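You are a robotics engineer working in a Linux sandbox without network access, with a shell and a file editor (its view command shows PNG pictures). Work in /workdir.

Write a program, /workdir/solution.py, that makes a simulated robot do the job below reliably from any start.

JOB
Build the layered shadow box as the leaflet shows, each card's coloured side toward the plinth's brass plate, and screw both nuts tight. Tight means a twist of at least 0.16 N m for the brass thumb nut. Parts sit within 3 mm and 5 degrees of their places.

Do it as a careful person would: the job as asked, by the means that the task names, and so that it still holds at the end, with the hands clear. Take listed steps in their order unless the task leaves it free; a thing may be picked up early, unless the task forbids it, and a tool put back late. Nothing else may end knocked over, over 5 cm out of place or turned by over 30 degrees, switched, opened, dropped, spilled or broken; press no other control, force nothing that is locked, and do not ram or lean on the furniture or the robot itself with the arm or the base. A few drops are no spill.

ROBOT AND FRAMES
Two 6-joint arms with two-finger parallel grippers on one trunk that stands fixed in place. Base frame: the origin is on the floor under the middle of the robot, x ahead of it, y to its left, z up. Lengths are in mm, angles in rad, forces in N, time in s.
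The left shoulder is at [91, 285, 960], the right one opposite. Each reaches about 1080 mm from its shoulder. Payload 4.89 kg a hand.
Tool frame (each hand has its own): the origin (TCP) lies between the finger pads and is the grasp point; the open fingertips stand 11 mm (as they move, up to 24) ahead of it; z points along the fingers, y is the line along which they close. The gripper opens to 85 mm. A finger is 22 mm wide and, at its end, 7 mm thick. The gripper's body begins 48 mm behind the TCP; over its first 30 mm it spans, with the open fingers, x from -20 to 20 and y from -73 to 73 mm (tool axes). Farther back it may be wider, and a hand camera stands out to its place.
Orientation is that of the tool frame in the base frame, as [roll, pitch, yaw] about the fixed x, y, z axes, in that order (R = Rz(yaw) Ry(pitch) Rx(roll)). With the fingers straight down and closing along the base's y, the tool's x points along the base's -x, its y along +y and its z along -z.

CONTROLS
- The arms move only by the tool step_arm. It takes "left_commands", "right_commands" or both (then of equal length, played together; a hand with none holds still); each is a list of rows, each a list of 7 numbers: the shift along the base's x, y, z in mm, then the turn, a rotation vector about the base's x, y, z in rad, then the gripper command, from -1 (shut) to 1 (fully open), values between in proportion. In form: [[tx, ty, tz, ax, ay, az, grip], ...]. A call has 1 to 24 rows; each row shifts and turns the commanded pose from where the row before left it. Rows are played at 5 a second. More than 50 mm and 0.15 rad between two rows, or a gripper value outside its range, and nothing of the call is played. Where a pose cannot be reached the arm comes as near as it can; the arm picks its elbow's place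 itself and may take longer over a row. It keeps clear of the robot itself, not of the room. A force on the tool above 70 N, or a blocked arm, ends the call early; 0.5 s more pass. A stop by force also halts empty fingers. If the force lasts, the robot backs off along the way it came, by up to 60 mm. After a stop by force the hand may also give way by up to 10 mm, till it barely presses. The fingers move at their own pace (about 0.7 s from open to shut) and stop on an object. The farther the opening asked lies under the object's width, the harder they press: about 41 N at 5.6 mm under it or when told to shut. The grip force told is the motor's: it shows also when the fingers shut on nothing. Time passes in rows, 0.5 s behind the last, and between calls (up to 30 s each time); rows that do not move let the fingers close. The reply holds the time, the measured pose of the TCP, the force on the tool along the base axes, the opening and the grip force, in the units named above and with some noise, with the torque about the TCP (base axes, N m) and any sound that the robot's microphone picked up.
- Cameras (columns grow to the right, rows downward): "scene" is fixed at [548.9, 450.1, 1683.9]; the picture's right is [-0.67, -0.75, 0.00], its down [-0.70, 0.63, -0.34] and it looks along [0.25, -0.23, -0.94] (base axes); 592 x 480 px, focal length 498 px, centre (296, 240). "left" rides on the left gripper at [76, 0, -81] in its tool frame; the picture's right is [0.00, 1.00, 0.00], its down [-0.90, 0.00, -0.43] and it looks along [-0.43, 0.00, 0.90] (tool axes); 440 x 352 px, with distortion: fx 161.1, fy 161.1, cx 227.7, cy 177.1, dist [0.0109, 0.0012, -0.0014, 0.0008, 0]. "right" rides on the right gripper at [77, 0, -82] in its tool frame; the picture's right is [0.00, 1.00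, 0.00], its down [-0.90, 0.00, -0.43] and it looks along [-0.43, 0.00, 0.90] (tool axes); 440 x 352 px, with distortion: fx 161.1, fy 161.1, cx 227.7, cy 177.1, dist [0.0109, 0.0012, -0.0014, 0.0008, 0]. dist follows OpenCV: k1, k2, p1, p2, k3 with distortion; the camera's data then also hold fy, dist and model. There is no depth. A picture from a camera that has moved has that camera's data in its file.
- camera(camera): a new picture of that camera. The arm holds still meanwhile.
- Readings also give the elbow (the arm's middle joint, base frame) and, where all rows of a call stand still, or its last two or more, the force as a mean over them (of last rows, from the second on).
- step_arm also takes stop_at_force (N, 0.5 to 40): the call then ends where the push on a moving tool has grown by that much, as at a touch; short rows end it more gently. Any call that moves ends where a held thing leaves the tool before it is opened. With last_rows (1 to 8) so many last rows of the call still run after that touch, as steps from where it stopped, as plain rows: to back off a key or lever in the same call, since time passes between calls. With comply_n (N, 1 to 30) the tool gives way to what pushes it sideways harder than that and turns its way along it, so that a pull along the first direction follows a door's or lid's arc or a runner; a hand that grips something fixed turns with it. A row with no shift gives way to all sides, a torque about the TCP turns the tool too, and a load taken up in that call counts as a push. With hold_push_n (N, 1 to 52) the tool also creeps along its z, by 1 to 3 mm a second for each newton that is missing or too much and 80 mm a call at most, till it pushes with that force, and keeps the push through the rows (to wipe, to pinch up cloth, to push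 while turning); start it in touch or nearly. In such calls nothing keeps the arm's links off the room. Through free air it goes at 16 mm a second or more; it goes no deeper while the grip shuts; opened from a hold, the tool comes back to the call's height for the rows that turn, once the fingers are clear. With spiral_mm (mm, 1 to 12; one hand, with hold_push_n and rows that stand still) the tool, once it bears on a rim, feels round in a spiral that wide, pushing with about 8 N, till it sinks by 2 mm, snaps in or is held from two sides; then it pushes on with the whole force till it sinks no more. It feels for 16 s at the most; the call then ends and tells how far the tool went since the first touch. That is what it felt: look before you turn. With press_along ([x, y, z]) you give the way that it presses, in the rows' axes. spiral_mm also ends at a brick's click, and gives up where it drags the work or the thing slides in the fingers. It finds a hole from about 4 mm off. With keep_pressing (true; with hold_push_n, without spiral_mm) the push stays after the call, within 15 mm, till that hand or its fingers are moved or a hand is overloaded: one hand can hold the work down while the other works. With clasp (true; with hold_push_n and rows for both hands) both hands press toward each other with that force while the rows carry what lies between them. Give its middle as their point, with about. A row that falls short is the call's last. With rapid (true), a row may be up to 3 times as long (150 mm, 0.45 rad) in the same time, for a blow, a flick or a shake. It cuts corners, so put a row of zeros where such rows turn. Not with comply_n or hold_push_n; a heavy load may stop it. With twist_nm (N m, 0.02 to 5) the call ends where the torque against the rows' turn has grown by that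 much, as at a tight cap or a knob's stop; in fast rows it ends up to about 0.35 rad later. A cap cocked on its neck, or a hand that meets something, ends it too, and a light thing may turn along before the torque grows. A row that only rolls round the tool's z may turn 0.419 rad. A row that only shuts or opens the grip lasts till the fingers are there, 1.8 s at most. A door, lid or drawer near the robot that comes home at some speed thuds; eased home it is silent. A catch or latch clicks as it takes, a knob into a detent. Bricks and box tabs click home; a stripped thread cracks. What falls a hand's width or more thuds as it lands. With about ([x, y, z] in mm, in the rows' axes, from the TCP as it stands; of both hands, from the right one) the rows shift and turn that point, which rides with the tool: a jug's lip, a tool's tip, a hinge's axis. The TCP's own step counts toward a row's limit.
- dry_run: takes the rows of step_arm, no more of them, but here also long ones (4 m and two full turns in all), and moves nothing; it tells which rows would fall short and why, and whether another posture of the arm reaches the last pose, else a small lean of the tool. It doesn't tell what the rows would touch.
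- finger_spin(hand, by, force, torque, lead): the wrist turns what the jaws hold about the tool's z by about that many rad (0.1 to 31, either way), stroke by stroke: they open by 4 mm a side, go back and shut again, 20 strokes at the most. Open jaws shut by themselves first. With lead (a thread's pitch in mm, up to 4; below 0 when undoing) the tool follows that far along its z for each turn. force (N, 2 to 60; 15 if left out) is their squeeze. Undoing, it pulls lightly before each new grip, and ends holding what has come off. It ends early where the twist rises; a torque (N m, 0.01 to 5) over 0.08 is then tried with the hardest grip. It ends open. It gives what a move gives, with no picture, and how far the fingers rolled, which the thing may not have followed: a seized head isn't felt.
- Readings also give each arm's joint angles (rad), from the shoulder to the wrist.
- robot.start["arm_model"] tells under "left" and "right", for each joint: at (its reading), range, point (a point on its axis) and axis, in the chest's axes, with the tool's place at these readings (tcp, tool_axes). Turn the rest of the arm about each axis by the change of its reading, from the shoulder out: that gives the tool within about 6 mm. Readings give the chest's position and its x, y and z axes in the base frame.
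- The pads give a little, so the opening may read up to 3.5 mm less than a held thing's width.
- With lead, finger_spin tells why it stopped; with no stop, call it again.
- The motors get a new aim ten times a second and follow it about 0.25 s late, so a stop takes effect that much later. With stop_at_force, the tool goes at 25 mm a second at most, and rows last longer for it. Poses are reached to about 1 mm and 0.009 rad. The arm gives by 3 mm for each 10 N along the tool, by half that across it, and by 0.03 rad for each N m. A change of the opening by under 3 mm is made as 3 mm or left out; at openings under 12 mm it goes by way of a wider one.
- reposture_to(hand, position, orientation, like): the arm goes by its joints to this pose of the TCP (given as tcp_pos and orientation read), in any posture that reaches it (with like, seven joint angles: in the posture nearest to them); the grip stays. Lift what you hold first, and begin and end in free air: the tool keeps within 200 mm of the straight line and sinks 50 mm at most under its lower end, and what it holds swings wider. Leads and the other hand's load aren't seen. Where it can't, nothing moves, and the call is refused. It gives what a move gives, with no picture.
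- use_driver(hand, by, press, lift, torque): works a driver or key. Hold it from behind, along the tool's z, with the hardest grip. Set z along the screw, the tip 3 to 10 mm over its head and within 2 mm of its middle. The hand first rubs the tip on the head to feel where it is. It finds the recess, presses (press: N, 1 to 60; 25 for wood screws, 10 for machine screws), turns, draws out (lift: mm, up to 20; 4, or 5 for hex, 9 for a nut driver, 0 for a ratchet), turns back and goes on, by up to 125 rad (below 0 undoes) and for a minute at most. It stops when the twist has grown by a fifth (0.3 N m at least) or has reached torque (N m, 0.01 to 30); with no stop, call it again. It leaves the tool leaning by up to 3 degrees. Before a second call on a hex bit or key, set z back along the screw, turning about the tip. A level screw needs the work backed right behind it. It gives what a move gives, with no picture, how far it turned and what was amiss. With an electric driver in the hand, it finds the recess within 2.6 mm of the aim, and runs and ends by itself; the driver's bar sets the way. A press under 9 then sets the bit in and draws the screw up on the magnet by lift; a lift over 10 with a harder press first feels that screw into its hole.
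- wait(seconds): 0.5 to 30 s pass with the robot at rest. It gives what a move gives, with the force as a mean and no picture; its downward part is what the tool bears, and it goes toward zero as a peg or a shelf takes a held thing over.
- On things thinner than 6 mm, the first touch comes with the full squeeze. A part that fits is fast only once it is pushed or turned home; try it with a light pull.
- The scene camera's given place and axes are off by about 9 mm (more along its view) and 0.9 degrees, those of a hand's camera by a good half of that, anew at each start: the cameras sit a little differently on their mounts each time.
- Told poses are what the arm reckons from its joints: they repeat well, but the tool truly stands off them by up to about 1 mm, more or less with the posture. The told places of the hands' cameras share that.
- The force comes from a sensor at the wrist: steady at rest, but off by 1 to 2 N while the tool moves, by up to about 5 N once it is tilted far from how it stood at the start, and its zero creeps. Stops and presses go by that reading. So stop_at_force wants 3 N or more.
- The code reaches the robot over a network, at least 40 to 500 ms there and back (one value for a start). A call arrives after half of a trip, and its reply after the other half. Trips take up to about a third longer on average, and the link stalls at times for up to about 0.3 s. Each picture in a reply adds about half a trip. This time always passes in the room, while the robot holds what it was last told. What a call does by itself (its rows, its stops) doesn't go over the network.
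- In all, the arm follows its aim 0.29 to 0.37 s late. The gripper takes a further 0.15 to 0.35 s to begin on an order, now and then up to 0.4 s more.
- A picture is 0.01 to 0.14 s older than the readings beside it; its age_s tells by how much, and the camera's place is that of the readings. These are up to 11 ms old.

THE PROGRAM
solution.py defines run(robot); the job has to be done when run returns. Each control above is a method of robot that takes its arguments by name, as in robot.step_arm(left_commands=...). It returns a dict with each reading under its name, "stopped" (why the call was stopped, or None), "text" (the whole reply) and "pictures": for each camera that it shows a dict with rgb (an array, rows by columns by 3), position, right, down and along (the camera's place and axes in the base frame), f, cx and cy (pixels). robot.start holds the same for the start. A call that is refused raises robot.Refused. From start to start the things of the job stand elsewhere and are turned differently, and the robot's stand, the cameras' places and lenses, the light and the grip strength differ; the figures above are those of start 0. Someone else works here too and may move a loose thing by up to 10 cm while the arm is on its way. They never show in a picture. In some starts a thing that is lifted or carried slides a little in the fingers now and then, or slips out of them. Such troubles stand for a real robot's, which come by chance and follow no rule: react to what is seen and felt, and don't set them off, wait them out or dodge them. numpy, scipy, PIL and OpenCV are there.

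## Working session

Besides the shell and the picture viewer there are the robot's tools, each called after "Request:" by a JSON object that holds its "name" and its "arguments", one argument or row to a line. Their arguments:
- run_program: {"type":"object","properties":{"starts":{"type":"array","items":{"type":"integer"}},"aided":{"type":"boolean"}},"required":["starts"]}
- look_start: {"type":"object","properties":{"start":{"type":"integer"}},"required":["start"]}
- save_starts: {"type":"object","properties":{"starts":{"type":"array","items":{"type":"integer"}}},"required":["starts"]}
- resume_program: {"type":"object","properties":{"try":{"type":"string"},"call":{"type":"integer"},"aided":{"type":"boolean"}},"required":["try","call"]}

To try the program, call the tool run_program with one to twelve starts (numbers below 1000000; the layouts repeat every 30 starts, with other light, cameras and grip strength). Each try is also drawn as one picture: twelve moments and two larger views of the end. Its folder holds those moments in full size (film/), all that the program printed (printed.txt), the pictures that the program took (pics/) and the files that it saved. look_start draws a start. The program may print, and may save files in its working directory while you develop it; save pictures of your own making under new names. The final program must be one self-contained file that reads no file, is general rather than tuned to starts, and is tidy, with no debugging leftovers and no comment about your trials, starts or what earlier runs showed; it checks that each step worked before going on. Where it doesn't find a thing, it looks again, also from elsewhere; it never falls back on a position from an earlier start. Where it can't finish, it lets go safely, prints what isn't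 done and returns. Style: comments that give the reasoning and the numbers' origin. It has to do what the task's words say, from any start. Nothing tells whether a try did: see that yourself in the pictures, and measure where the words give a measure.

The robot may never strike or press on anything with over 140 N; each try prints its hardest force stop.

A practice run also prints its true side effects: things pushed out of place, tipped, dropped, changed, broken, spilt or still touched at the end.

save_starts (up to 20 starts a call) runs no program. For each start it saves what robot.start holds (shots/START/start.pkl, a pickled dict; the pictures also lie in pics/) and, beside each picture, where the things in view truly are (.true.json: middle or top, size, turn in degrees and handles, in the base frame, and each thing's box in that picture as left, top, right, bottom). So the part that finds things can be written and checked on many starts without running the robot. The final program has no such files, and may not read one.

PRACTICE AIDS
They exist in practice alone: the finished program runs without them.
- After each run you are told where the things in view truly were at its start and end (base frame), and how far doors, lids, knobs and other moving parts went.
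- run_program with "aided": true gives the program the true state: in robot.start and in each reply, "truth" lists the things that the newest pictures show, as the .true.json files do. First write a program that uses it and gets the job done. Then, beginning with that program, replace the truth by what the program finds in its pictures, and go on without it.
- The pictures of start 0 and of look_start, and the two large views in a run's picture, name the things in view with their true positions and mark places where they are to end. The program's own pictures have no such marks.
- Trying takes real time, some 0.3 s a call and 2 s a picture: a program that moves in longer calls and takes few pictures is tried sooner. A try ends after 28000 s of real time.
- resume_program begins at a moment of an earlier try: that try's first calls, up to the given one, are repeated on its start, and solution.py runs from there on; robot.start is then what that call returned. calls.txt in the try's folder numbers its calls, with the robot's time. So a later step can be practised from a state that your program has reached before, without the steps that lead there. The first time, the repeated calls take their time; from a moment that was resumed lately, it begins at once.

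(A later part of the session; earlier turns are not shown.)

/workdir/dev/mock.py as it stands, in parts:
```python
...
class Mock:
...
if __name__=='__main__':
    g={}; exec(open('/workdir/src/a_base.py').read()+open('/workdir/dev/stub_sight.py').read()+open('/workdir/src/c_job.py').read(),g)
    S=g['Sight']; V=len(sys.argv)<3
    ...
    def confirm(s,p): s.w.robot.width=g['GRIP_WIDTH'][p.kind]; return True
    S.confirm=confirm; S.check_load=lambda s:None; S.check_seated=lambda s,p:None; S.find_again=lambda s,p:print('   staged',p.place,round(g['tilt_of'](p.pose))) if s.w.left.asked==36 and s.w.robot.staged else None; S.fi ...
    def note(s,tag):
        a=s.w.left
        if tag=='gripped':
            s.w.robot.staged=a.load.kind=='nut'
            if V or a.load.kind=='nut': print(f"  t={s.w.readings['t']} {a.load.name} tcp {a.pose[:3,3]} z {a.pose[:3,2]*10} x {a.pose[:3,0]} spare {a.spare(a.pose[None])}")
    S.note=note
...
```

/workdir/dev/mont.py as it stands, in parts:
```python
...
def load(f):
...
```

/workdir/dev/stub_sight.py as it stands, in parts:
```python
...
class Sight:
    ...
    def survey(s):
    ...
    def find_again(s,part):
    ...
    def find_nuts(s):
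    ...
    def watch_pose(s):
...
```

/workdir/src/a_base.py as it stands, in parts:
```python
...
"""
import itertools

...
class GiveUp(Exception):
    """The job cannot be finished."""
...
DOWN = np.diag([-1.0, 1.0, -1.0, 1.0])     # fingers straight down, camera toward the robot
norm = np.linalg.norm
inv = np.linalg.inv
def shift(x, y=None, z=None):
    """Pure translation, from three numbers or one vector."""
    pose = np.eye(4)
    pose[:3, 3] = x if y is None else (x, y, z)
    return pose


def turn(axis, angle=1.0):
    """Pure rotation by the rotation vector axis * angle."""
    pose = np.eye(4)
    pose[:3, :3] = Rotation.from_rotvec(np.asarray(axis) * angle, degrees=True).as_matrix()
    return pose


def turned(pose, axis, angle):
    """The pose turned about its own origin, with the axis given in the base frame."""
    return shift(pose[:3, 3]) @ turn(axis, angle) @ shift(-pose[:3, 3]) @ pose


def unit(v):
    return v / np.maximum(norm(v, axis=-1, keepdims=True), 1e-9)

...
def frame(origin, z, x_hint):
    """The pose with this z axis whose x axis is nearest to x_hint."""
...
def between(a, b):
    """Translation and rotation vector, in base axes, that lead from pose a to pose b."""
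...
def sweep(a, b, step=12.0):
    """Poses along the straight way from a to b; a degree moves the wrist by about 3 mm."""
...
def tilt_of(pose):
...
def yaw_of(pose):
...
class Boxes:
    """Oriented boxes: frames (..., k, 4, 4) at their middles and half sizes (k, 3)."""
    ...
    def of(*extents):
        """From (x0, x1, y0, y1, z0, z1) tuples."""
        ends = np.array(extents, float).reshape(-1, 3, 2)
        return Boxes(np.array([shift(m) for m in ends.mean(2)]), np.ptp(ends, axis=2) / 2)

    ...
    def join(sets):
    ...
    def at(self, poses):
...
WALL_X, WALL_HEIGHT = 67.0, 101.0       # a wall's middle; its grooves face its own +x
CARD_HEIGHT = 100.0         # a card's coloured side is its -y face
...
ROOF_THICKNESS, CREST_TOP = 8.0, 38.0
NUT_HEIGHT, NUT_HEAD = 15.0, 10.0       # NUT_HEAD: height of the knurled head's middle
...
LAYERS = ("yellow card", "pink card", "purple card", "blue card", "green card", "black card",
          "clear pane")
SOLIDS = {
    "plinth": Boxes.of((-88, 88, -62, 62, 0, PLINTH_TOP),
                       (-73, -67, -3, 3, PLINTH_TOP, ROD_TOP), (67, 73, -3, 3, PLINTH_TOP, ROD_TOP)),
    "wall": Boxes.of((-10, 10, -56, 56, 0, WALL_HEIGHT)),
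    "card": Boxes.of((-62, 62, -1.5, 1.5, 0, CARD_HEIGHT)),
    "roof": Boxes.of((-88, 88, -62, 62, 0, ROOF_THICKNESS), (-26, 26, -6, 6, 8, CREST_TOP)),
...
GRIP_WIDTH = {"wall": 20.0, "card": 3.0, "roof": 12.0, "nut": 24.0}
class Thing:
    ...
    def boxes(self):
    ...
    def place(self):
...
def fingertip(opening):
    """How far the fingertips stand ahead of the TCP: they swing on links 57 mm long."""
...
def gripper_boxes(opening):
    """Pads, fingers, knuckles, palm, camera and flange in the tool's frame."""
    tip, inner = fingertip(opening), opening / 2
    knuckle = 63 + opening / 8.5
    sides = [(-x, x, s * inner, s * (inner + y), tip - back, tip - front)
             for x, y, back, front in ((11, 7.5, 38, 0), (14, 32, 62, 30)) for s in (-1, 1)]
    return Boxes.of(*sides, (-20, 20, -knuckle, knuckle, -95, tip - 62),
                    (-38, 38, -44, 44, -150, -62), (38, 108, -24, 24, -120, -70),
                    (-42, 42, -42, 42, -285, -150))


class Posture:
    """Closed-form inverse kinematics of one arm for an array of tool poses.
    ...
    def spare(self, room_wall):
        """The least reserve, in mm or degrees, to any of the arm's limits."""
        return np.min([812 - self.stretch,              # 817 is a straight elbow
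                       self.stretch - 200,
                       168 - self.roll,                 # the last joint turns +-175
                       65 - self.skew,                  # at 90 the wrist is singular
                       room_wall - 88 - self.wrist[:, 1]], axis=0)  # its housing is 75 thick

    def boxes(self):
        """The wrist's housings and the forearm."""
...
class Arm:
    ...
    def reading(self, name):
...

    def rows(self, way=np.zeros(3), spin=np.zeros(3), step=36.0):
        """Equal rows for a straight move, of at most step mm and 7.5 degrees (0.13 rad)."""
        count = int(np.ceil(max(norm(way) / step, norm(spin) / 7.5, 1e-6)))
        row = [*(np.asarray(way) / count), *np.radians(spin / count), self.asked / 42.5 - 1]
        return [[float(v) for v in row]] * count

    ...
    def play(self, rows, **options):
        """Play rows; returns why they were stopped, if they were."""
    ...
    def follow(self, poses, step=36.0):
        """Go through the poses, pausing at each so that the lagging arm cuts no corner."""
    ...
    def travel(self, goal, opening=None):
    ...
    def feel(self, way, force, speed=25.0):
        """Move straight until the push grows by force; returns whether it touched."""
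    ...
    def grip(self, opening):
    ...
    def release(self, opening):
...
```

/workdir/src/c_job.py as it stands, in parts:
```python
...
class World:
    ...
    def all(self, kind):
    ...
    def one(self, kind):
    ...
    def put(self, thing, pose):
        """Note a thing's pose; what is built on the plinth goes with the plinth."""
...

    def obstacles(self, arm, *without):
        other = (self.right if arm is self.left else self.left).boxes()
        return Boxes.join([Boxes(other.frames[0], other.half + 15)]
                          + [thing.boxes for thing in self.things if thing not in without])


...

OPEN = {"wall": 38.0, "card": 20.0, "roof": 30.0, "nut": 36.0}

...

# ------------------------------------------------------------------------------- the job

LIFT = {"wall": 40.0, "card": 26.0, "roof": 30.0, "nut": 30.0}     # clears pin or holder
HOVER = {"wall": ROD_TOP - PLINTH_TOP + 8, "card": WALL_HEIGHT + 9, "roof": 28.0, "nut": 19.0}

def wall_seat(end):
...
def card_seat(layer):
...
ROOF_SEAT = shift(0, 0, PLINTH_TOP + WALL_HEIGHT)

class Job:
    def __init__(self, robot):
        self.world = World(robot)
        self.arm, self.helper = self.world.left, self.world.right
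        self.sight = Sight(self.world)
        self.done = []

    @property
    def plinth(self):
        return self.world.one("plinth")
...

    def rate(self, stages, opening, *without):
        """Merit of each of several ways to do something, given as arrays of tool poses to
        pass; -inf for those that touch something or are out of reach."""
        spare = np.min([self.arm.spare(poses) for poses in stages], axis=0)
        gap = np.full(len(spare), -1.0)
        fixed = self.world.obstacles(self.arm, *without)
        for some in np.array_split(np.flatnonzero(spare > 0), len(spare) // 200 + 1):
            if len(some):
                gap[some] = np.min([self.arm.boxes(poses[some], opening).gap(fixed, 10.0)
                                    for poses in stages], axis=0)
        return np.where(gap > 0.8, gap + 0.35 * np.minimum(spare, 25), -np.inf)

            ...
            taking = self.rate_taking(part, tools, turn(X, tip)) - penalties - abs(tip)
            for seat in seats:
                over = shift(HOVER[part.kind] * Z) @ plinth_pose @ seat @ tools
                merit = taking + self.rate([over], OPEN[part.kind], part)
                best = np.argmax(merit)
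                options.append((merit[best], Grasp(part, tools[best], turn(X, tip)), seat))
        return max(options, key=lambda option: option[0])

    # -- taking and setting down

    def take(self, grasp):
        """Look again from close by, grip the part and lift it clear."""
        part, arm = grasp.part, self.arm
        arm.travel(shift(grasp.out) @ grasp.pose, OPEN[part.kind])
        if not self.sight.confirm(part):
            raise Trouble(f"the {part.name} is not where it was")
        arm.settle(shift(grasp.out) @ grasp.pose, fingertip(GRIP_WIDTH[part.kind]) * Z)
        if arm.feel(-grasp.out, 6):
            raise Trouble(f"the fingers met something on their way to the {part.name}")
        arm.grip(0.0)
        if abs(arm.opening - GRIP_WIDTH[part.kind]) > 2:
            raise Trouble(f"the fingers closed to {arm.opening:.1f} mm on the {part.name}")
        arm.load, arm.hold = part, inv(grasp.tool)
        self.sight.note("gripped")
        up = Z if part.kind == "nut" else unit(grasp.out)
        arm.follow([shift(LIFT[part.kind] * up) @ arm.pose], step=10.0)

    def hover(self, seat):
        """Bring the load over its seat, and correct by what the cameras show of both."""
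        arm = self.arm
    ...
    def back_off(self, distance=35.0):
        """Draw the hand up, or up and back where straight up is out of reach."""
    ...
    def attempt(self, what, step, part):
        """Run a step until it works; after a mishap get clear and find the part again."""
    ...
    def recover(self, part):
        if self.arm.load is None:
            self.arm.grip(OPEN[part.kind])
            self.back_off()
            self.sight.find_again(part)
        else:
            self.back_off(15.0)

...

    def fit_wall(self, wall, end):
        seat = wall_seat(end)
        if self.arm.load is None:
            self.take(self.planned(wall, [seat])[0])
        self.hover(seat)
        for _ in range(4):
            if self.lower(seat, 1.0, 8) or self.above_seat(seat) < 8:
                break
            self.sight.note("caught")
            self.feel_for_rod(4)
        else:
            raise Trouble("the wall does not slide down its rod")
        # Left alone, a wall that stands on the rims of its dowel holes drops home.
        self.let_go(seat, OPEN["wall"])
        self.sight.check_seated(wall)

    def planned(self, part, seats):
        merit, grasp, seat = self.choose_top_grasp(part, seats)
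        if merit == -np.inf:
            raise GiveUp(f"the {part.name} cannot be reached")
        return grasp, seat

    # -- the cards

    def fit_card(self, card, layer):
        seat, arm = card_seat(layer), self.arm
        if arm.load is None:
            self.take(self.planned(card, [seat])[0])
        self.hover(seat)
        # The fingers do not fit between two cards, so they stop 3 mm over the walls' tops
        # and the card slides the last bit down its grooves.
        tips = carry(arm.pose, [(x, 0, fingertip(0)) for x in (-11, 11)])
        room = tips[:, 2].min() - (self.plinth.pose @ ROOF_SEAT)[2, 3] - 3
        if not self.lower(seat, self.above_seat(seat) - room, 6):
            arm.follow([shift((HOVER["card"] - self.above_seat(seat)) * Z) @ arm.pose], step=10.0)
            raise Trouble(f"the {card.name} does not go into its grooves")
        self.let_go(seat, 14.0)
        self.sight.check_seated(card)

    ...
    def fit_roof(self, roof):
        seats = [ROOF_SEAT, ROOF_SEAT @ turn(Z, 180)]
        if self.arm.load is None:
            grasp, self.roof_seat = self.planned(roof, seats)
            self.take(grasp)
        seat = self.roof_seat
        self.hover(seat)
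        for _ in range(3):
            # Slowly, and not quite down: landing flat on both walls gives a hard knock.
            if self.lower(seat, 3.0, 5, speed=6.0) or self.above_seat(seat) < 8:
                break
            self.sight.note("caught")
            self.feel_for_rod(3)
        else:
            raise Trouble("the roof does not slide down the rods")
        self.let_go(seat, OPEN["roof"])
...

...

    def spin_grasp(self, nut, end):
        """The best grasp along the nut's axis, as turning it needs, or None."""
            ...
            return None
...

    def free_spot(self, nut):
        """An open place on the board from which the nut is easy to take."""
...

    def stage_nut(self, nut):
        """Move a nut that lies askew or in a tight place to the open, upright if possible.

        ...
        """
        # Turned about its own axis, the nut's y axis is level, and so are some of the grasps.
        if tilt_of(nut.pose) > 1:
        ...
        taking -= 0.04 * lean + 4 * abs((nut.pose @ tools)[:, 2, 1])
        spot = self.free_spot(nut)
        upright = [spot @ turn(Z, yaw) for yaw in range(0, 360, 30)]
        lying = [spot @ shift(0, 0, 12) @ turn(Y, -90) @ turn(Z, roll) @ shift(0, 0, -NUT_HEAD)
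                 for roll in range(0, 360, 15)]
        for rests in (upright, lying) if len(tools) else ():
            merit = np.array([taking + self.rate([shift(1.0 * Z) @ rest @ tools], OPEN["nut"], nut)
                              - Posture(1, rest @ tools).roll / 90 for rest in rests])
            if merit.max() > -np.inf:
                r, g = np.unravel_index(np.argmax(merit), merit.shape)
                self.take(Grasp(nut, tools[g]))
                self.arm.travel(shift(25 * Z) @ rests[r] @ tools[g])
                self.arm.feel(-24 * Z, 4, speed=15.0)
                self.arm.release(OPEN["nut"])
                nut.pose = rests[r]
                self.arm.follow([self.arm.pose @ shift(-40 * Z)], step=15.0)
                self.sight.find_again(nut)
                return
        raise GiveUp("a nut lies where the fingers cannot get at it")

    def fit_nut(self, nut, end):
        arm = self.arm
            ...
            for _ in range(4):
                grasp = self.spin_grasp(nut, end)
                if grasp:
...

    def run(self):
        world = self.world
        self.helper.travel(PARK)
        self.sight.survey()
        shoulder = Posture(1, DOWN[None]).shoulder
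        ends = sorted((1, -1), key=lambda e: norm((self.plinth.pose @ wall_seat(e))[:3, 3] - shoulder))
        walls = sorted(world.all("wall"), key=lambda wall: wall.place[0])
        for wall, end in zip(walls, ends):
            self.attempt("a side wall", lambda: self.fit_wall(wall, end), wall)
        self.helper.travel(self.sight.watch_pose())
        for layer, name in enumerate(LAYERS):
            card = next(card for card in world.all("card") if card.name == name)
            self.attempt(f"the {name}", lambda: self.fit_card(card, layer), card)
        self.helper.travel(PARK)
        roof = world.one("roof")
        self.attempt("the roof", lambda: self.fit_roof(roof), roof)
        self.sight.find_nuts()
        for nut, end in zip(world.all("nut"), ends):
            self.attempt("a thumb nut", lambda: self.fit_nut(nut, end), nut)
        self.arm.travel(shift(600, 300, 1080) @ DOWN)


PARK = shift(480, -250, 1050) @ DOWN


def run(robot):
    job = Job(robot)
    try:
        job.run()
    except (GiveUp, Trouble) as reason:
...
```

```bash
cd /workdir; python3 - <<'E'
import re
a=open('src/a_base.py').read()
a=a.replace('''def turned(pose, axis, angle):
    """The pose turned about its own origin, with the axis given in the base frame."""
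    return shift(pose[:3, 3]) @ turn(axis, angle) @ shift(-pose[:3, 3]) @ pose


''','')
a=a.replace('''    """Pure translation, from three numbers or one vector."""
    pose = np.eye(4)
    pose[:3, 3] = x if y is None else (x, y, z)
    return pose


def turn(axis, angle=1.0):
    """Pure rotation by the rotation vector axis * angle."""
    pose = np.eye(4)
    pose[:3, :3] = Rotation.from_rotvec(np.asarray(axis) * angle, degrees=True).as_matrix()
    return pose
''','''    """Pure translation, from three numbers or one vector; arrays give arrays of poses."""
    way = np.asarray(x, float) if y is None else np.stack(np.broadcast_arrays(x, y, z), -1)
    poses = np.tile(np.eye(4), (*way.shape[:-1], 1, 1))
    poses[..., :3, 3] = way
    return poses


def turn(axis, angle=1.0):
    """Pure rotation by the rotation vector axis * angle; arrays give arrays of poses."""
    spin = np.asarray(angle, float)[..., None] * axis
    poses = shift(0 * spin)
    poses[..., :3, :3] = Rotation.from_rotvec(spin, degrees=True).as_matrix()
    return poses
''')
a=a.replace("(-38, 38, -44, 44, -150, -62), (38, 108","(-38, 38, -44, 44, -150, -78), (38, 108")
a=a.replace("return Boxes(np.array([shift(m) for m in ends.mean(2)]), np.ptp(ends, axis=2) / 2)","return Boxes(shift(ends.mean(2)), np.ptp(ends, axis=2) / 2)")
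open('src/a_base.py','w').write(a)
c=open('src/c_job.py').read()
i=c.index('OPEN = {'); j=c.index('# ------------------------------------------------------------------------------- the job')
c=c[:i]+'''OPEN = {"wall": 38.0, "card": 20.0, "roof": 30.0, "nut": 32.0}
LIFT = {"wall": 40.0, "card": 26.0, "roof": 30.0, "nut": 25.0}     # clears pin or holder


class Grasps:
    """One way, or an array of ways, to take a part.

    tool: the tool's pose in the part's frame as the part lies.
    hold: the part's pose in the tool's frame once the pads have squared it up.
    """

    def __init__(self, part, tool, hold, penalty):
        self.part, self.tool, self.hold, self.penalty = part, tool, hold, penalty

    def __getitem__(self, index):
        return Grasps(self.part, self.tool[index], self.hold[index], self.penalty[index])

    @property
    def pose(self):
        return self.part.pose @ self.tool

    @property
    def out(self):
        """From the grasp to where the fingers are clear of the part."""
        if self.part.kind == "nut":
            return -30 * self.pose[..., :3, 2]
        return 38 * (self.pose @ self.hold)[..., :3, 2]

    @property
    def lift(self):
        up = Z if self.part.kind == "nut" else unit(self.out)
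        return LIFT[self.part.kind] * up


def top_grasps(part):
    """Grasps across the top of a wall, card or roof.

    The pads lie flat on both faces, so the tool may lean within the part's plane. That
    shortens the reach and keeps the forearm off the room's wall. A card also has 4 degrees
    of play in its holder, and tipping it toward the robot adds reach.
    """
    heading, height, depth, most, offsets, tips = {
        "card": (0, CARD_HEIGHT - 6, 10, 40, (-30, -15, 0, 15, 30), (0, -3, 3)),
        "wall": (90, WALL_HEIGHT - 10, 14, 30, (0,), (0,)),
        "roof": (0, CREST_TOP - 12, 11, 20, (0,), (0,))}[part.kind]
    side, lean, offset, tip = np.array(list(itertools.product(
        (0, 180), range(-most, most + 1, 10), offsets, tips)), float).T
    tool = (turn(Z, heading + side) @ shift(offset, 0, height) @ turn(Y, lean) @ DOWN
            @ shift(0, 0, depth - fingertip(GRIP_WIDTH[part.kind])))
    return Grasps(part, turn(X, tip) @ tool, inv(tool),
                  0.12 * abs(lean) + 0.1 * abs(offset) + abs(tip))


def nut_grasps(nut, heading, lean=0.0, tip=0.0, aside=0.0, depth=6.5):
    """Grasps across a nut's head.

    The tool leans from the nut's axis about the closing line, and the closing line is tipped
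    out of the head's plane, which the squeeze makes good by tipping the nut. The head's
    middle lies `depth` inside the fingertips and `aside` of the pads' middle.
    """
    head = shift(0, 0, NUT_HEAD) @ turn(Z, heading)
    tool = turn(Y, lean) @ DOWN @ shift(-aside, 0, depth - fingertip(GRIP_WIDTH["nut"]))
    penalty = 0.05 * abs(lean) + 0.2 * abs(tip) + 0.2 * abs(aside) + 0.5 * abs(depth - 6.5)
    return Grasps(nut, head @ turn(X, tip) @ tool, inv(head @ tool), penalty + 0 * heading)


'''+c[j:]
c=c.replace('''LIFT = {"wall": 40.0, "card": 26.0, "roof": 30.0, "nut": 30.0}     # clears pin or holder
HOVER''','HOVER')
i=c.index('    def rate(self, stages'); j=c.index('    # -- taking and setting down')
c=c[:i]+'''    def rate(self, stages, part):
        """Merit of each of several ways to handle the part, given as arrays of tool poses to
        pass. It is below zero for a way that touches something or is out of reach, and the
        lower the worse, so that a search can climb out."""
        spare = np.min([self.arm.spare(poses) for poses in stages], axis=0)
        gap = np.full(len(spare), -30.0)
        fixed = self.world.obstacles(self.arm, part)
        near = np.flatnonzero(spare > -30)
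        for first in range(0, len(near), 200):
            some = near[first:first + 200]
            gap[some] = np.min([self.arm.boxes(poses[some], OPEN[part.kind]).gap(fixed, 10.0)
                                for poses in stages], axis=0)
        fault = np.minimum(gap - 1.0, 0) + 0.3 * np.minimum(spare, 0)
        ease = 30 + 2 * np.minimum(gap, 3) + 0.5 * gap + 0.35 * np.minimum(spare, 25)
        return np.where(fault < 0, fault, ease)

    def rate_taking(self, grasps):
        poses = grasps.pose
        merit = self.rate([poses, shift(grasps.out) @ poses, shift(grasps.lift) @ poses],
                          grasps.part)
        return np.where(merit > 0, merit - grasps.penalty, merit)

    def choose_top_grasp(self, part, seats):
        """The best (merit, grasp, seat) for moving a wall, card or roof to one of the seats."""
        grasps = top_grasps(part)
        taking = self.rate_taking(grasps)
        options = []
        for seat in seats:
            over = shift(HOVER[part.kind] * Z) @ self.plinth.pose @ seat @ inv(grasps.hold)
            merit = both(taking, self.rate([over], part))
            options.append((merit.max(), grasps[np.argmax(merit)], seat))
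        return max(options, key=lambda option: option[0])

    def choose_nut_grasp(self, nut, rests):
        """The best (merit, grasp, rest) for moving a nut to one of the resting poses.

        In a tight place the free grasps are few, so they are found by drawing grasps at
        random, again and again around the best so far.
        """
        low, high = np.array([(0, -170, -15, -6, 2), (360, 170, 15, 6, 7.5)], float)
        dice = np.random.default_rng(0)
        numbers = dice.uniform(low, high, (3000, 5))
        for spread in (0.06, 0.04, 0.025, 0.015, 0.01, 0.0):
            grasps = nut_grasps(nut, *numbers.T)
            taking = self.rate_taking(grasps)
            grasps, numbers, taking = (a[np.argsort(-taking)[:150]] for a in (grasps, numbers, taking))
            setting = np.array([self.rate([shift(Z) @ rest @ inv(grasps.hold)], nut) for rest in rests])
            merit = both(taking, setting.max(0))
            best = np.argmax(merit)
            elite = numbers[np.argsort(-merit)[:25]]
            around = np.repeat(elite, 16, axis=0)
            around += spread * (high - low) * dice.normal(size=around.shape) * (1, 1, 3, 3, 3)
            around[:, 0] %= 360
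            numbers = np.vstack([elite, np.clip(around, low, high)])
        return merit[best], grasps[best], rests[np.argmax(setting[:, best])]

'''+c[j:]
c=c.replace('''class Job:
''','''def both(first, second):
    """Joint merit of two stages: a fault in either outweighs any ease."""
    faults = np.minimum(first, 0) + np.minimum(second, 0)
    return np.where(faults < 0, faults, first + second)


class Job:
''')
c=c.replace("arm.load, arm.hold = part, inv(grasp.tool)","arm.load, arm.hold = part, grasp.hold")
c=c.replace('''        up = Z if part.kind == "nut" else unit(grasp.out)
        arm.follow([shift(LIFT[part.kind] * up) @ arm.pose], step=10.0)''','''        arm.follow([shift(grasp.lift) @ arm.pose], step=10.0)''')
c=c.replace("if merit == -np.inf:","if merit < 0:")
i=c.index('    def spin_grasp'); j=c.index('    def free_spot')
c=c[:i]+'''    def spin_grasp(self, nut):
        """The best grasp along the nut's axis, as turning it needs, or None."""
        grasps = nut_grasps(nut, np.arange(0.0, 360, 10))
        merit = self.rate_taking(grasps) - Posture(1, grasps.pose).roll / 90
        return grasps[np.argmax(merit)] if tilt_of(nut.pose) < 8 and merit.max() > 35 else None

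'''+c[j:]
i=c.index("        # Turned about its own axis, the nut"); j=c.index('        raise GiveUp("a nut lies')
c=c[:i]+'''        spot = self.free_spot(nut)
        upright = spot @ turn(Z, np.arange(0, 360, 60))
        lying = spot @ shift(0, 0, 12) @ turn(Y, -90) @ turn(Z, np.arange(0, 360, 20)) @ shift(-NUT_HEAD * Z)
        for rests in (upright, lying):
            merit, grasp, rest = self.choose_nut_grasp(nut, rests)
            self.sight.note(f"stage {nut.place} merit {merit:.1f} pen {grasp.penalty:.1f}")
            if merit > 0:
                self.take(grasp)
                self.arm.travel(shift(25 * Z) @ rest @ inv(grasp.hold))
                self.arm.feel(-24 * Z, 4, speed=15.0)
                self.arm.release(OPEN["nut"] + 4)
                nut.pose = rest
                self.arm.follow([self.arm.pose @ shift(-40 * Z)], step=15.0)
                self.sight.find_again(nut)
                return
'''+c[j:]
c=c.replace("self.spin_grasp(nut, end)","self.spin_grasp(nut)")
open('src/c_job.py','w').write(c)
m=open('dev/mock.py').read()
m=m.replace("if s.w.left.asked==36 and","if s.w.left.asked==36 and").replace("        if tag=='gripped':","        if tag.startswith('stage'): print('  ',tag)\n        if tag=='gripped':")
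open('dev/mock.py','w').write(m)
E
python3 dev/mock.py 1 3 6 7 10 17 19 20 25 27 28 2>&1 | grep -v -E "z \[ *-?0\. +-?0\. +-10|staged \[.*\] 0" | cut -c1-150
```

```text
== start 1
   stage [828.  517.5 752. ] merit -34.1 pen 9.2
   stage [828.  517.5 752. ] merit 81.6 pen 9.1
  t=269.9 nut tcp [830.8 518.8 771.9] z [-1.2  5.4 -8.3] x [0.1 0.8 0.5] spare [16.5]
   staged [680. 255. 761.] 90
   stage [680. 255. 761.] merit 92.1 pen 2.6
  t=290.8 nut tcp [651.9 255.2 769.6] z [ 9.9 -0.1 -1.4] x [-0.1 -0.  -1. ] spare [61.]
   stage [825. 381. 749.] merit 86.4 pen 1.8
  t=470.6 nut tcp [825.8 385.  777.1] z [ -0.5   0.2 -10. ] x [-0.  1.  0.] spare [21.9]
   sim 649.2 calls 158 cpu 8.1
== start 3
   stage [603.4 323.  742.3] merit 94.4 pen 2.5
  t=269.7 nut tcp [589.1 323.5 770.7] z [ 4.5  0.2 -8.9] x [0. 1. 0.] spare [63.8]
   stage [655. 560. 740.] merit 89.3 pen 5.4
  t=448.3 nut tcp [651.  549.3 768.5] z [ 2.6  6.9 -6.8] x [0.2 0.6 0.7] spare [25.7]
   sim 620.8 calls 148 cpu 3.3
== start 6
   stage [1017.  530.  740.] merit -9.1 pen 6.0
   stage [1017.  530.  740.] merit -10.1 pen 6.4
Stopped: a nut lies where the fingers cannot get at it. Done so far: ['a side wall', 'a side wall', 'the yellow card', 'the pink card', 'the purple ca
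   sim 261.9 calls 111 cpu 3.6
== start 7
   stage [647. 523. 740.] merit 90.8 pen 5.0
  t=269.5 nut tcp [647.  515.8 771.2] z [-0.   5.5 -8.4] x [-0.   0.8  0.5] spare [25.2]
   stage [894. 442. 749.] merit 88.7 pen 4.7
  t=453.0 nut tcp [894.5 437.3 779.8] z [ 0.   2.2 -9.8] x [-1. -0. -0.] spare [18.9]
   sim 624.3 calls 149 cpu 5.7
== start 10
   stage [749. 448. 749.] merit 89.3 pen 5.8
  t=271.3 nut tcp [748.8 444.6 781. ] z [ 2.5  2.6 -9.3] x [-0.9 -0.4 -0.3] spare [25.1]
   sim 602.3 calls 139 cpu 2.4
== start 17
   stage [947. 553. 740.] merit 88.7 pen 5.2
  t=276.8 nut tcp [947.2 543.6 769.4] z [-0.2  6.7 -7.4] x [-0.1  0.7  0.7] spare [23.1]
   sim 615.7 calls 141 cpu 5.6
== start 19
   stage [607.7 549.  746.1] merit 94.2 pen 3.3
  t=444.4 nut tcp [586.7 548.8 770.3] z [ 7.5  0.1 -6.6] x [-0.7 -0.  -0.7] spare [26.3]
   sim 614.5 calls 143 cpu 6.2
== start 20
   stage [958. 548. 740.] merit 87.6 pen 5.5
  t=269.9 nut tcp [957.4 537.2 769.2] z [ 0.2  6.6 -7.5] x [-0.   0.8  0.7] spare [22.8]
   stage [639. 505. 749.] merit 91.5 pen 4.9
  t=450.9 nut tcp [638.4 499.6 780.9] z [ 0.6  4.9 -8.7] x [-0.1 -0.9 -0.5] spare [26.6]
   sim 623.6 calls 148 cpu 3.9
== start 25
   stage [620. 451. 749.] merit 93.0 pen 4.3
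  t=273.2 nut tcp [619.8 450.7 781.6] z [ 0.5  2.7 -9.6] x [-0.2 -0.9 -0.3] spare [25.8]
   stage [893. 404. 749.] merit 83.0 pen 3.7
  t=454.9 nut tcp [897.5 404.9 780.1] z [-1.2  0.2 -9.9] x [ 0.8  0.5 -0.1] spare [3.1]
   sim 630.1 calls 151 cpu 3.8
== start 27
Stopped: the yellow card cannot be reached. Done so far: ['a side wall', 'a side wall']
   sim 81.8 calls 30 cpu 0.3
== start 28
   stage [623. 500. 749.] merit 91.5 pen 4.9
  t=273.2 nut tcp [623.7 495.  781. ] z [-0.6  4.7 -8.8] x [ 0.1 -0.9 -0.5] spare [26.7]
   stage [953. 309. 749.] merit -8.0 pen 6.6
   stage [953. 309. 749.] merit -9.2 pen 4.6
Stopped: a nut lies where the fingers cannot get at it. Done so far: ['a side wall', 'a side wall', 'the yellow card', 'the pink card', 'the purple ca
   sim 442.4 calls 130 cpu 4.8
```

```bash
cd /workdir; python3 - <<'E'
c=open('src/c_job.py').read()
c=c.replace('''    def obstacles(self, arm, *without):''','''    @contextlib.contextmanager
    def supposing(self, poses):
        """Plan for a while as if these things had these poses."""
        real = {thing: thing.pose for thing in self.things}
        for thing, pose in poses.items():
            self.put(thing, pose)
        try:
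            yield
        finally:
            for thing, pose in real.items():
                thing.pose = pose

    def obstacles(self, arm, *without):''')
c=c.replace('''    # -- the cards
''','''    # -- the plinth

    def within_reach(self, pose):
        """Whether all that is left can be fitted to a plinth in this pose, with some reserve."""
        with self.world.supposing({self.plinth: pose}):
            return all(self.choose_top_grasp(part, [seat])[0] > 80
                       for part, seat in self.seats.items() if part not in self.world.built)

    def better_plinth_pose(self):
        """Where the plinth should stand, or None if it stands well enough.

        It has to face roughly toward or away from the robot, for the right hand to see the
        cards go in, and the grooves at its back must be within reach.
        """
        board = self.world.one("board").pose
        now = inv(board) @ self.plinth.pose
        askew = (yaw_of(now) + 90 + 180) % 360 - 180
        if min(abs(askew), 180 - abs(askew)) < 25 and self.within_reach(self.plinth.pose):
            return None
        for x in np.arange(min(now[0, 3], 80), -40, -8):
            pose = board @ shift(x, 0, 0) @ turn(Z, -90 if abs(askew) < 120 else 90)
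            if self.within_reach(pose):
                return pose
        raise GiveUp("there is no place for the plinth within reach")

    def plinth_way(self, goal):
        """Plinth poses to the goal: slide to where there is most room, turn, slide on."""
        start, world = self.plinth.pose, self.world
        fixed = Boxes.join([thing.boxes for thing in world.things if thing not in world.built
                            and thing.kind in ("holder", "pin", "card", "wall", "leaflet")])
        ways = []
        for x, y in itertools.product(range(-36, 25, 6), (-6, 0, 6)):
            arrive, leave = start.copy(), shift(x, y, 0) @ goal
            arrive[:3, 3] = leave[:3, 3]
            stops = [start, arrive, leave, goal] if norm(between(start, goal)[1]) > 10 else [start, goal]
            way = np.concatenate([sweep(a, b, 25.0)[1:] for a, b in zip(stops, stops[1:])])
            boxes = SOLIDS["plinth"].at(way)
            # Nudging the loose roof does no harm, as it is looked for again before it is taken.
            room = boxes.gap(fixed, 6.0).min() + 0.3 * boxes.gap(world.one("roof").boxes, 4.0).min()
            ways.append((room - 0.01 * np.hypot(x, y), way))
        return max(ways, key=lambda option: option[0])[1]

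    def drag_plinth(self, wall):
        """Slide the plinth to a better place; the wall on its rod and pegs is the handle."""
        arm = self.arm
        for _ in range(3):
            goal = self.better_plinth_pose()
            if goal is None:
                return
            way = self.plinth_way(goal) @ self.world.built[wall]
            grasps = top_grasps(wall, deeper=15)
            reach = np.min([arm.spare(pose @ grasps.tool) for pose in way], axis=0)
            merit = both(self.rate_taking(grasps), np.minimum(reach, 25))
            if merit.max() < 0:
                break
            self.grip(grasps[np.argmax(merit)])
            poses = [arm.pose, *(way @ inv(arm.hold))]
            rows = [row for a, b in zip(poses, poses[1:]) for row in arm.rows(*between(a, b), 6.0, 3.0)]
            stopped = arm.play(rows + arm.rows() * 2, stop_at_force=30)
            self.sight.note(f"dragged {stopped} {arm.reading('ft_force')} {arm.reading('wrist_torque')}")
            self.world.put(self.plinth, arm.pose @ arm.hold @ inv(self.world.built[wall]))
            arm.release(OPEN["wall"])
            self.back_off(60.0)
            self.sight.find_again(self.plinth)
        if self.better_plinth_pose() is not None:
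            raise GiveUp("the plinth cannot be brought within reach")

    # -- the cards
''')
c=c.replace("def top_grasps(part):","def top_grasps(part, deeper=0):").replace("@ shift(0, 0, depth - fingertip(GRIP_WIDTH[part.kind])))","@ shift(0, 0, depth + deeper - fingertip(GRIP_WIDTH[part.kind])))")
c=c.replace("return 38 * (self.pose @ self.hold)[..., :3, 2]","return 45 * (self.pose @ self.hold)[..., :3, 2]")
c=c.replace('''    def take(self, grasp):
        """Look again from close by, grip the part and lift it clear."""
''','''    def grip(self, grasp):
        """Look again from close by, and grip the part."""
''')
c=c.replace('''        self.sight.note("gripped")
        arm.follow([shift(grasp.lift) @ arm.pose], step=10.0)''','''        self.sight.note("gripped")

    def take(self, grasp):
        self.grip(grasp)
        self.arm.follow([shift(grasp.lift) @ self.arm.pose], step=10.0)
        self.sight.note("lifted")''')
i=c.index('    def stage_nut'); j=c.index('    def fit_nut')
c=c[:i]+'''    def plan_staging(self, nut):
        """The best (merit, grasp, rest) for moving a nut to the open, upright if possible.

        If the fingers can only get at its underside, it is first laid on its side with its
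        top toward the robot, so that the next grasp can stand it up.
        """
        spot = self.free_spot(nut)
        plan = self.choose_nut_grasp(nut, spot @ turn(Z, np.arange(0, 360, 60)))
        if plan[0] < 0 and tilt_of(nut.pose) > 60:
            rolled = turn(Y, -90) @ turn(Z, np.arange(0, 360, 20)) @ shift(-NUT_HEAD * Z)
            plan = self.choose_nut_grasp(nut, spot @ shift(12 * Z) @ rolled)
        return plan

    def stage_nut(self, nut):
        """Move a nut that lies askew or in a tight place to the open."""
        merit, grasp, rest = self.plan_staging(nut)
        self.sight.note(f"stage {nut.place} merit {merit:.1f} pen {grasp.penalty:.1f}")
        if merit < 0:
            raise GiveUp("a nut lies where the fingers cannot get at it")
        self.take(grasp)
        self.arm.travel(shift(25 * Z) @ rest @ inv(grasp.hold))
        self.sight.note("over spot")
        self.arm.feel(-24 * Z, 4, speed=15.0)
        self.arm.release(OPEN["nut"] + 4)
        nut.pose = rest
        self.arm.follow([self.arm.pose @ shift(-40 * Z)], step=15.0)
        self.sight.find_again(nut)

    def rescue_nuts(self):
        """Fetch the nuts that can be taken now but that the finished box would shut in."""
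        finished = {part: self.plinth.pose @ seat for part, seat in self.seats.items()}
        for nut in self.world.all("nut"):
            with self.world.supposing(finished):
                later = self.plan_staging(nut)[0]
            if later < 80 and self.plan_staging(nut)[0] > max(later + 4, 70):
                self.attempt("moving a nut to the open", lambda: self.stage_nut(nut), nut)

'''+c[j:]
i=c.index('    def run(self):'); j=c.index('PARK =')
c=c[:i]+'''    def run(self):
        world = self.world
        self.helper.travel(PARK)
        self.sight.survey()
        shoulder = Posture(1, DOWN[None]).shoulder
        ends = sorted((1, -1), key=lambda e: norm((self.plinth.pose @ wall_seat(e))[:3, 3] - shoulder))
        walls = sorted(world.all("wall"), key=lambda wall: wall.place[0])
        cards = sorted(world.all("card"), key=lambda card: LAYERS.index(card.name))
        roof = world.one("roof")
        self.seats = {**{wall: wall_seat(end) for wall, end in zip(walls, ends)},
                      **{card: card_seat(layer) for layer, card in enumerate(cards)},
                      roof: ROOF_SEAT}
        self.rescue_nuts()
        self.attempt("the first wall", lambda: self.fit_wall(walls[0]), walls[0])
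        self.attempt("placing the plinth", lambda: self.drag_plinth(walls[0]), self.plinth)
        self.attempt("the second wall", lambda: self.fit_wall(walls[1]), walls[1])
        self.helper.travel(self.sight.watch_pose())
        for card in cards:
            self.attempt(f"the {card.name}", lambda: self.fit_card(card), card)
        self.helper.travel(PARK)
        self.rescue_nuts()
        self.attempt("the roof", lambda: self.fit_roof(roof), roof)
        self.sight.find_nuts()
        for nut, end in zip(world.all("nut"), ends):
            self.attempt("a thumb nut", lambda: self.fit_nut(nut, end), nut)
        self.arm.travel(shift(600, 300, 1080) @ DOWN)


'''+c[j:]
c=c.replace('''    def fit_wall(self, wall, end):
        seat = wall_seat(end)''','''    def fit_wall(self, wall):
        seat = self.seats[wall]''').replace('''    def fit_card(self, card, layer):
        seat, arm = card_seat(layer), self.arm''','''    def fit_card(self, card):
        seat, arm = self.seats[card], self.arm''')
c=c.replace('''        seats = [ROOF_SEAT, ROOF_SEAT @ turn(Z, 180)]
        if self.arm.load is None:
            grasp, self.roof_seat = self.planned(roof, seats)
            self.take(grasp)
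        seat = self.roof_seat''','''        if self.arm.load is None:
            grasp, self.seats[roof] = self.planned(roof, [ROOF_SEAT, ROOF_SEAT @ turn(Z, 180)])
            self.take(grasp)
        seat = self.seats[roof]''')
c=c.replace("        self.done = []\n","        self.seats = {}             # walls, cards and roof -> their poses in the plinth's frame\n        self.done = []\n")
c=c.replace("self.arm.grip(OPEN[part.kind])","self.arm.grip(max(self.arm.opening, OPEN.get(part.kind, 40.0)))")
open('src/c_job.py','w').write(c)
a=open('src/a_base.py').read()
a=a.replace("import itertools","import contextlib\nimport itertools")
a=a.replace('''step=36.0):
        """Equal rows for a straight move, of at most step mm and 7.5 degrees (0.13 rad)."""
        count = int(np.ceil(max(norm(way) / step, norm(spin) / 7.5, 1e-6)))''','''step=36.0, swing=7.5):
        """Equal rows for a straight move, each of at most step mm and swing degrees."""
        count = int(np.ceil(max(norm(way) / step, norm(spin) / swing, 1e-6)))''')
open('src/a_base.py','w').write(a)
m=open('dev/mock.py').read()
m=m.replace("if tag.startswith('stage'):","if tag.startswith(('stage','dragged')):").replace("print('  ',tag)","print('  ',tag,s.w.one('plinth').place if 'drag' in tag else '', a.pose[:3,3] if 'drag' in tag else len(s.w.built))").replace("if V or a.load.kind=='nut':","if V:")
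open('dev/mock.py','w').write(m)
E
python3 dev/mock.py $(seq 0 29) 2>&1 | grep -v -E "staged \[.*\] 0|stage.* (8[5-9]|9.)\.. pen .* 1[01]$|sim 6[0-5]" | cut -c1-150 | tr '\n' ' ' | sed 's/== start/\n/g'
```

```text
 0 
 1    stage [828.  517.5 752. ] merit 81.6 pen 9.1  10    staged [680. 255. 761.] 90    sim 661.2 calls 160 cpu 13.2 
 2 
 3 
 4 
 5 
 6    stage [1017.  530.  740.] merit -9.1 pen 6.0  10 Stopped: a nut lies where the fingers cannot get at it. Done so far: ['the first wall', 'placing the plinth', 'the second wall', 'the yellow card', 't    sim 273.9 calls 113 cpu 7.0 
 7 
 8 
 9 Stopped: there is no place for the plinth within reach. Done so far: ['the first wall']    sim 49.8 calls 18 cpu 3.4 
 10 
 11 
 12    sim 596.4 calls 132 cpu 5.3 
 13    sim 710.1 calls 167 cpu 12.4 
 14 
 15 
 16 
 17 
 18    dragged None [0.0, 0.0, 0.0] [0.0, 0.0, 0.0] [870. 242. 749.] [870. 188. 855.]    staged [680. 255. 761.] 90    sim 679.2 calls 168 cpu 11.8 
 19 
 20 
 21 
 22 
 23 
 24 
 25    stage [893. 404. 749.] merit 83.0 pen 3.7  11 
 26 
 27 Stopped: there is no place for the plinth within reach. Done so far: ['the first wall']    sim 49.4 calls 18 cpu 2.9 
 28    stage [953. 309. 749.] merit 95.0 pen 2.9  0 
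 29 
```

```bash
cd /workdir; cat > /tmp/dbg.py <<'E'
import sys; sys.path.insert(0,'/workdir/dev')
from mock import *
g={}; exec(open('/workdir/src/a_base.py').read()+open('/workdir/dev/stub_sight.py').read()+open('/workdir/src/c_job.py').read(),g); globals().update(g)
Sight.shot=lambda s,*a:{'truth':s.w.robot.start['truth']}
def setup(n):
    j=Job(Mock(n,g)); j.helper.travel(PARK); j.sight.survey(); return j
j=setup(9); w=j.world
cards=sorted(w.all("card"), key=lambda card: LAYERS.index(card.name))
for dx in (0,-16,-28,-50):
  with w.supposing({j.plinth:shift(dx,0,0)@j.plinth.pose}):
    print(dx)
    for k,c in enumerate(cards[:4]):
        m,gr,seat=j.choose_top_grasp(c,[card_seat(k)]); P=gr.pose; over=shift(HOVER['card']*Z)@j.plinth.pose@seat@inv(gr.hold)
        print('  ',c.name,round(m,1),P[:3,2]*10,round(gr.penalty,1),j.arm.spare(np.array([P,shift(gr.out)@P,over])))
j=setup(6); w=j.world; nut=[n for n in w.all('nut') if n.place[0]>1000][0]
print('start',j.plan_staging(nut)[0])
cards=sorted(w.all("card"), key=lambda card: LAYERS.index(card.name))
for wall in (0,1):
  with w.supposing({**{c:j.plinth.pose@card_seat(k) for k,c in enumerate(cards)},**({x:j.plinth.pose@wall_seat(e) for x,e in zip(w.all('wall'),(1,-1))} if wall else {})}):
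    m,gr,r=j.plan_staging(nut); P=gr.pose; print(m,P[:3,:3]*10, j.arm.spare(np.array([P,shift(gr.out)@P,shift(gr.lift)@P])),Posture(1,P[None]).wrist,Posture(1,P[None]).stretch)
    B=j.arm.boxes(P[None],32)
    for t in w.things:
        gs=[Boxes(B.frames[:,k:k+1],B.half[k:k+1]).gap(t.boxes)[0] for k in range(len(B.half))]
        if min(gs)<5 and t is not nut: print(t.name,np.array(gs))
E
python3 /tmp/dbg.py
```

```text
0
   yellow card -6.0 [-0.   1.7 -9.8] 2.7 [  7.4   7.4 -20.1]
   pink card 90.8 [ 0.  -5.  -8.7] 3.6 [35.  35.  10.6]
   purple card 80.3 [ 0.5  1.7 -9.8] 4.2 [9.4 3.5 3.7]
   blue card -0.4 [ 0.4 -6.4 -7.6] 9.3 [ 1.6 -1.3  7.5]
-16
   yellow card -1.5 [-0.   1.7 -9.8] 2.7 [ 7.4  7.4 -5. ]
   pink card 95.9 [ 0.  -3.4 -9.4] 2.4 [45.1 45.1 21.6]
   purple card 85.6 [ 0.5  1.7 -9.8] 4.2 [ 9.4  3.5 18.7]
   blue card -0.4 [ 0.4 -6.4 -7.6] 9.3 [ 1.6 -1.3  8. ]
-28
   yellow card 89.1 [-0.   1.7 -9.8] 1.2 [20.  20.   3.7]
   pink card 98.6 [  0.   0. -10.] 0.0 [65.  60.5 22.5]
   purple card 87.8 [ 0.5  1.7 -9.8] 4.2 [ 9.4  3.5 29.9]
   blue card -0.4 [ 0.4 -6.4 -7.6] 9.3 [ 1.6 -1.3  8.3]
-50
   yellow card 96.3 [-0.   1.7 -9.8] 1.2 [20.  20.  24.3]
   pink card 99.5 [  0.   0. -10.] 0.0 [65.  60.5 43.2]
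   purple card 87.8 [ 0.5  1.7 -9.8] 4.2 [ 9.4  3.5 50.5]
   blue card -0.4 [ 0.4 -6.4 -7.6] 9.3 [ 1.6 -1.3  9. ]
start -9.374540799720982
-9.428601897161556 [[-5.2  8.5  0.7]
 [ 8.   4.6  3.9]
 [ 3.   2.6 -9.2]] [-22.8 -16.1 -22.8] [[880.4 539.8 977.2]] [829.2]
table [-1.6  8.6 18.7 30.  30.  30.  10.6 30.  30.  11.9 15.6]
leaflet [30.  30.  23.1 30.  16.8 -1.3 30.  11.8 30.  30.  30. ]
-9.428601897161556 [[-5.2  8.5  0.7]
 [ 8.   4.6  3.9]
 [ 3.   2.6 -9.2]] [-22.8 -16.1 -22.8] [[880.4 539.8 977.2]] [829.2]
table [-1.6  8.6 18.7 30.  30.  30.  10.6 30.  30.  11.9 15.6]
leaflet [30.  30.  23.1 30.  16.8 -1.3 30.  11.8 30.  30.  30. ]
```

```bash
cd /workdir; python3 - <<'E'
c=open('src/c_job.py').read()
c=c.replace('(0, CARD_HEIGHT - 6, 10, 40, (-30, -15, 0, 15, 30), (0, -3, 3))','(0, CARD_HEIGHT - 6, 10, 50, range(-45, 46, 15), (0, -3.5, 3.5))')
c=c.replace("return 45 * (self.pose @ self.hold)[..., :3, 2]","return (32 if self.part.kind == \"card\" else 48) * (self.pose @ self.hold)[..., :3, 2]")
c=c.replace('self.choose_top_grasp(part, [seat])[0] > 80','self.choose_top_grasp(part, [seat])[0] > 0')
c=c.replace('''        with self.world.supposing({self.plinth: pose}):
''','''        with self.world.supposing({self.plinth: shift(6 * X) @ pose}):
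''')
c=c.replace("fault = np.minimum(gap - 1.0, 0) + 0.3 * np.minimum(spare, 0)","fault = np.minimum(gap - 1.0, 0) + 0.5 * np.minimum(spare, 0)")
open('src/c_job.py','w').write(c)
a=open('src/a_base.py').read()
a=a.replace('''    return Boxes.of(*sides, (-20, 20, -knuckle, knuckle, -95, tip - 62),
''','''    waist = (inner + 32 + knuckle) / 2
    return Boxes.of(*sides, (-20, 20, -waist, waist, -55, tip - 62),
                    (-20, 20, -knuckle, knuckle, -84, -55),
''')
a=a.replace("812 - self.stretch, ","814 - self.stretch, ")
open('src/a_base.py','w').write(a)
E
python3 /tmp/dbg.py;  python3 dev/mock.py 6 9 27 | cut -c1-150
```

```text
0
   yellow card -8.4 [-0.   3.4 -9.4] 6.9 [ 18.4  18.4 -16.9]
   pink card 91.5 [ 0.  -5.  -8.7] 3.6 [35.  35.  12.6]
   purple card 83.1 [ 0.6  1.7 -9.8] 4.7 [14.5 10.8  5.7]
   blue card 78.6 [ 0.5 -6.4 -7.6] 11.3 [ 3.6  2.2 20.4]
-16
   yellow card -0.9 [-0.   3.4 -9.4] 6.9 [18.4 18.4 -1.7]
   pink card 96.6 [ 0.  -3.4 -9.4] 2.4 [45.1 45.1 23.6]
   purple card 88.3 [ 0.6  1.7 -9.8] 4.7 [14.5 10.8 20.7]
   blue card 78.8 [ 0.5 -6.4 -7.6] 11.3 [ 3.6  2.2 20.8]
-28
   yellow card 89.8 [-0.   1.7 -9.8] 1.2 [20.  20.   5.7]
   pink card 99.3 [  0.   0. -10.] 0.0 [65.  65.  24.5]
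   purple card 89.8 [ 0.6  1.7 -9.8] 4.7 [14.5 10.8 31.9]
   blue card 78.9 [ 0.5 -6.4 -7.6] 11.3 [ 3.6  2.2 21.2]
-50
   yellow card 96.6 [-0.   1.7 -9.8] 1.2 [20.  20.  26.3]
   pink card 99.5 [  0.   0. -10.] 0.0 [65.  65.  45.2]
   purple card 89.8 [ 0.6  1.7 -9.8] 4.7 [14.5 10.8 52.5]
   blue card 79.1 [ 0.5 -6.4 -7.6] 11.3 [ 3.6  2.2 21.8]
start -12.90956351914832
-9.03790968793804 [[ 4.4  6.1  6.6]
 [ 3.5 -7.9  4.9]
 [ 8.2  0.1 -5.7]] [-1.   6.6 -1. ] [[765.3 518.  824.7]] [724.8]
table [ 3.4  3.9 17.6 18.5 30.  30.  30.  30.  30.  25.5 21.6 30. ]
leaflet [30.  23.9 30.  -7.5 -5.4  3.6 30.  30.  30.  30.  30.  30. ]
holder [30.  30.  30.  30.  30.  30.  30.  30.  30.   2.5 -1.4 12. ]
plinth [30.  30.  30.  30.  30.  30.  30.  30.  20.3  5.7  3.2 30. ]
-8.432278687585638 [[ 4.3  6.2  6.5]
 [ 3.7 -7.8  5. ]
 [ 8.2  0.3 -5.7]] [0.4 8.1 0.4] [[767.3 516.6 825.3]] [726.5]
table [ 4.1  5.3 17.9 19.8 30.  30.  30.  30.  30.  26.  22.1 30. ]
leaflet [30.  24.3 30.  -7.4 -6.3  2.4 30.  30.  30.  30.  30.  30. ]
holder [30.  30.  30.  30.  30.  30.  30.  30.  30.   3.  -0.9 10.6]
plinth [30.  30.  30.  30.  30.  30.  30.  30.  16.8  4.4  1.5 30. ]
== start 6
   stage [1017.  530.  740.] merit -8.7 pen 6.8  10
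Stopped: a nut lies where the fingers cannot get at it. Done so far: ['the first wall', 'placing the plinth', 'the second wall', 'the yellow card', 't
   sim 261.5 calls 111 cpu 7.7
== start 9
   dragged None [0.0, 0.0, 0.0] [0.0, 0.0, 0.0] [905. 305. 749.] [881. 372. 855.]
   stage [948. 514. 749.] merit 85.6 pen 5.3  10
   staged [720. 305. 749.] 0
   stage [727. 516. 749.] merit 92.7 pen 4.4  11
   staged [720. 305. 749.] 0
   sim 644.3 calls 157 cpu 8.8
== start 27
   dragged None [0.0, 0.0, 0.0] [0.0, 0.0, 0.0] [905. 305. 749.] [881. 372. 855.]
   stage [657.8 556.  746.3] merit 83.9 pen 9.7  11
   staged [720. 305. 749.] 0
   sim 630.1 calls 149 cpu 7.9
```

```bash
cd /workdir; cat src/a_base.py dev/stub_sight.py src/c_job.py > solution.py
```

```text
(no output)
```

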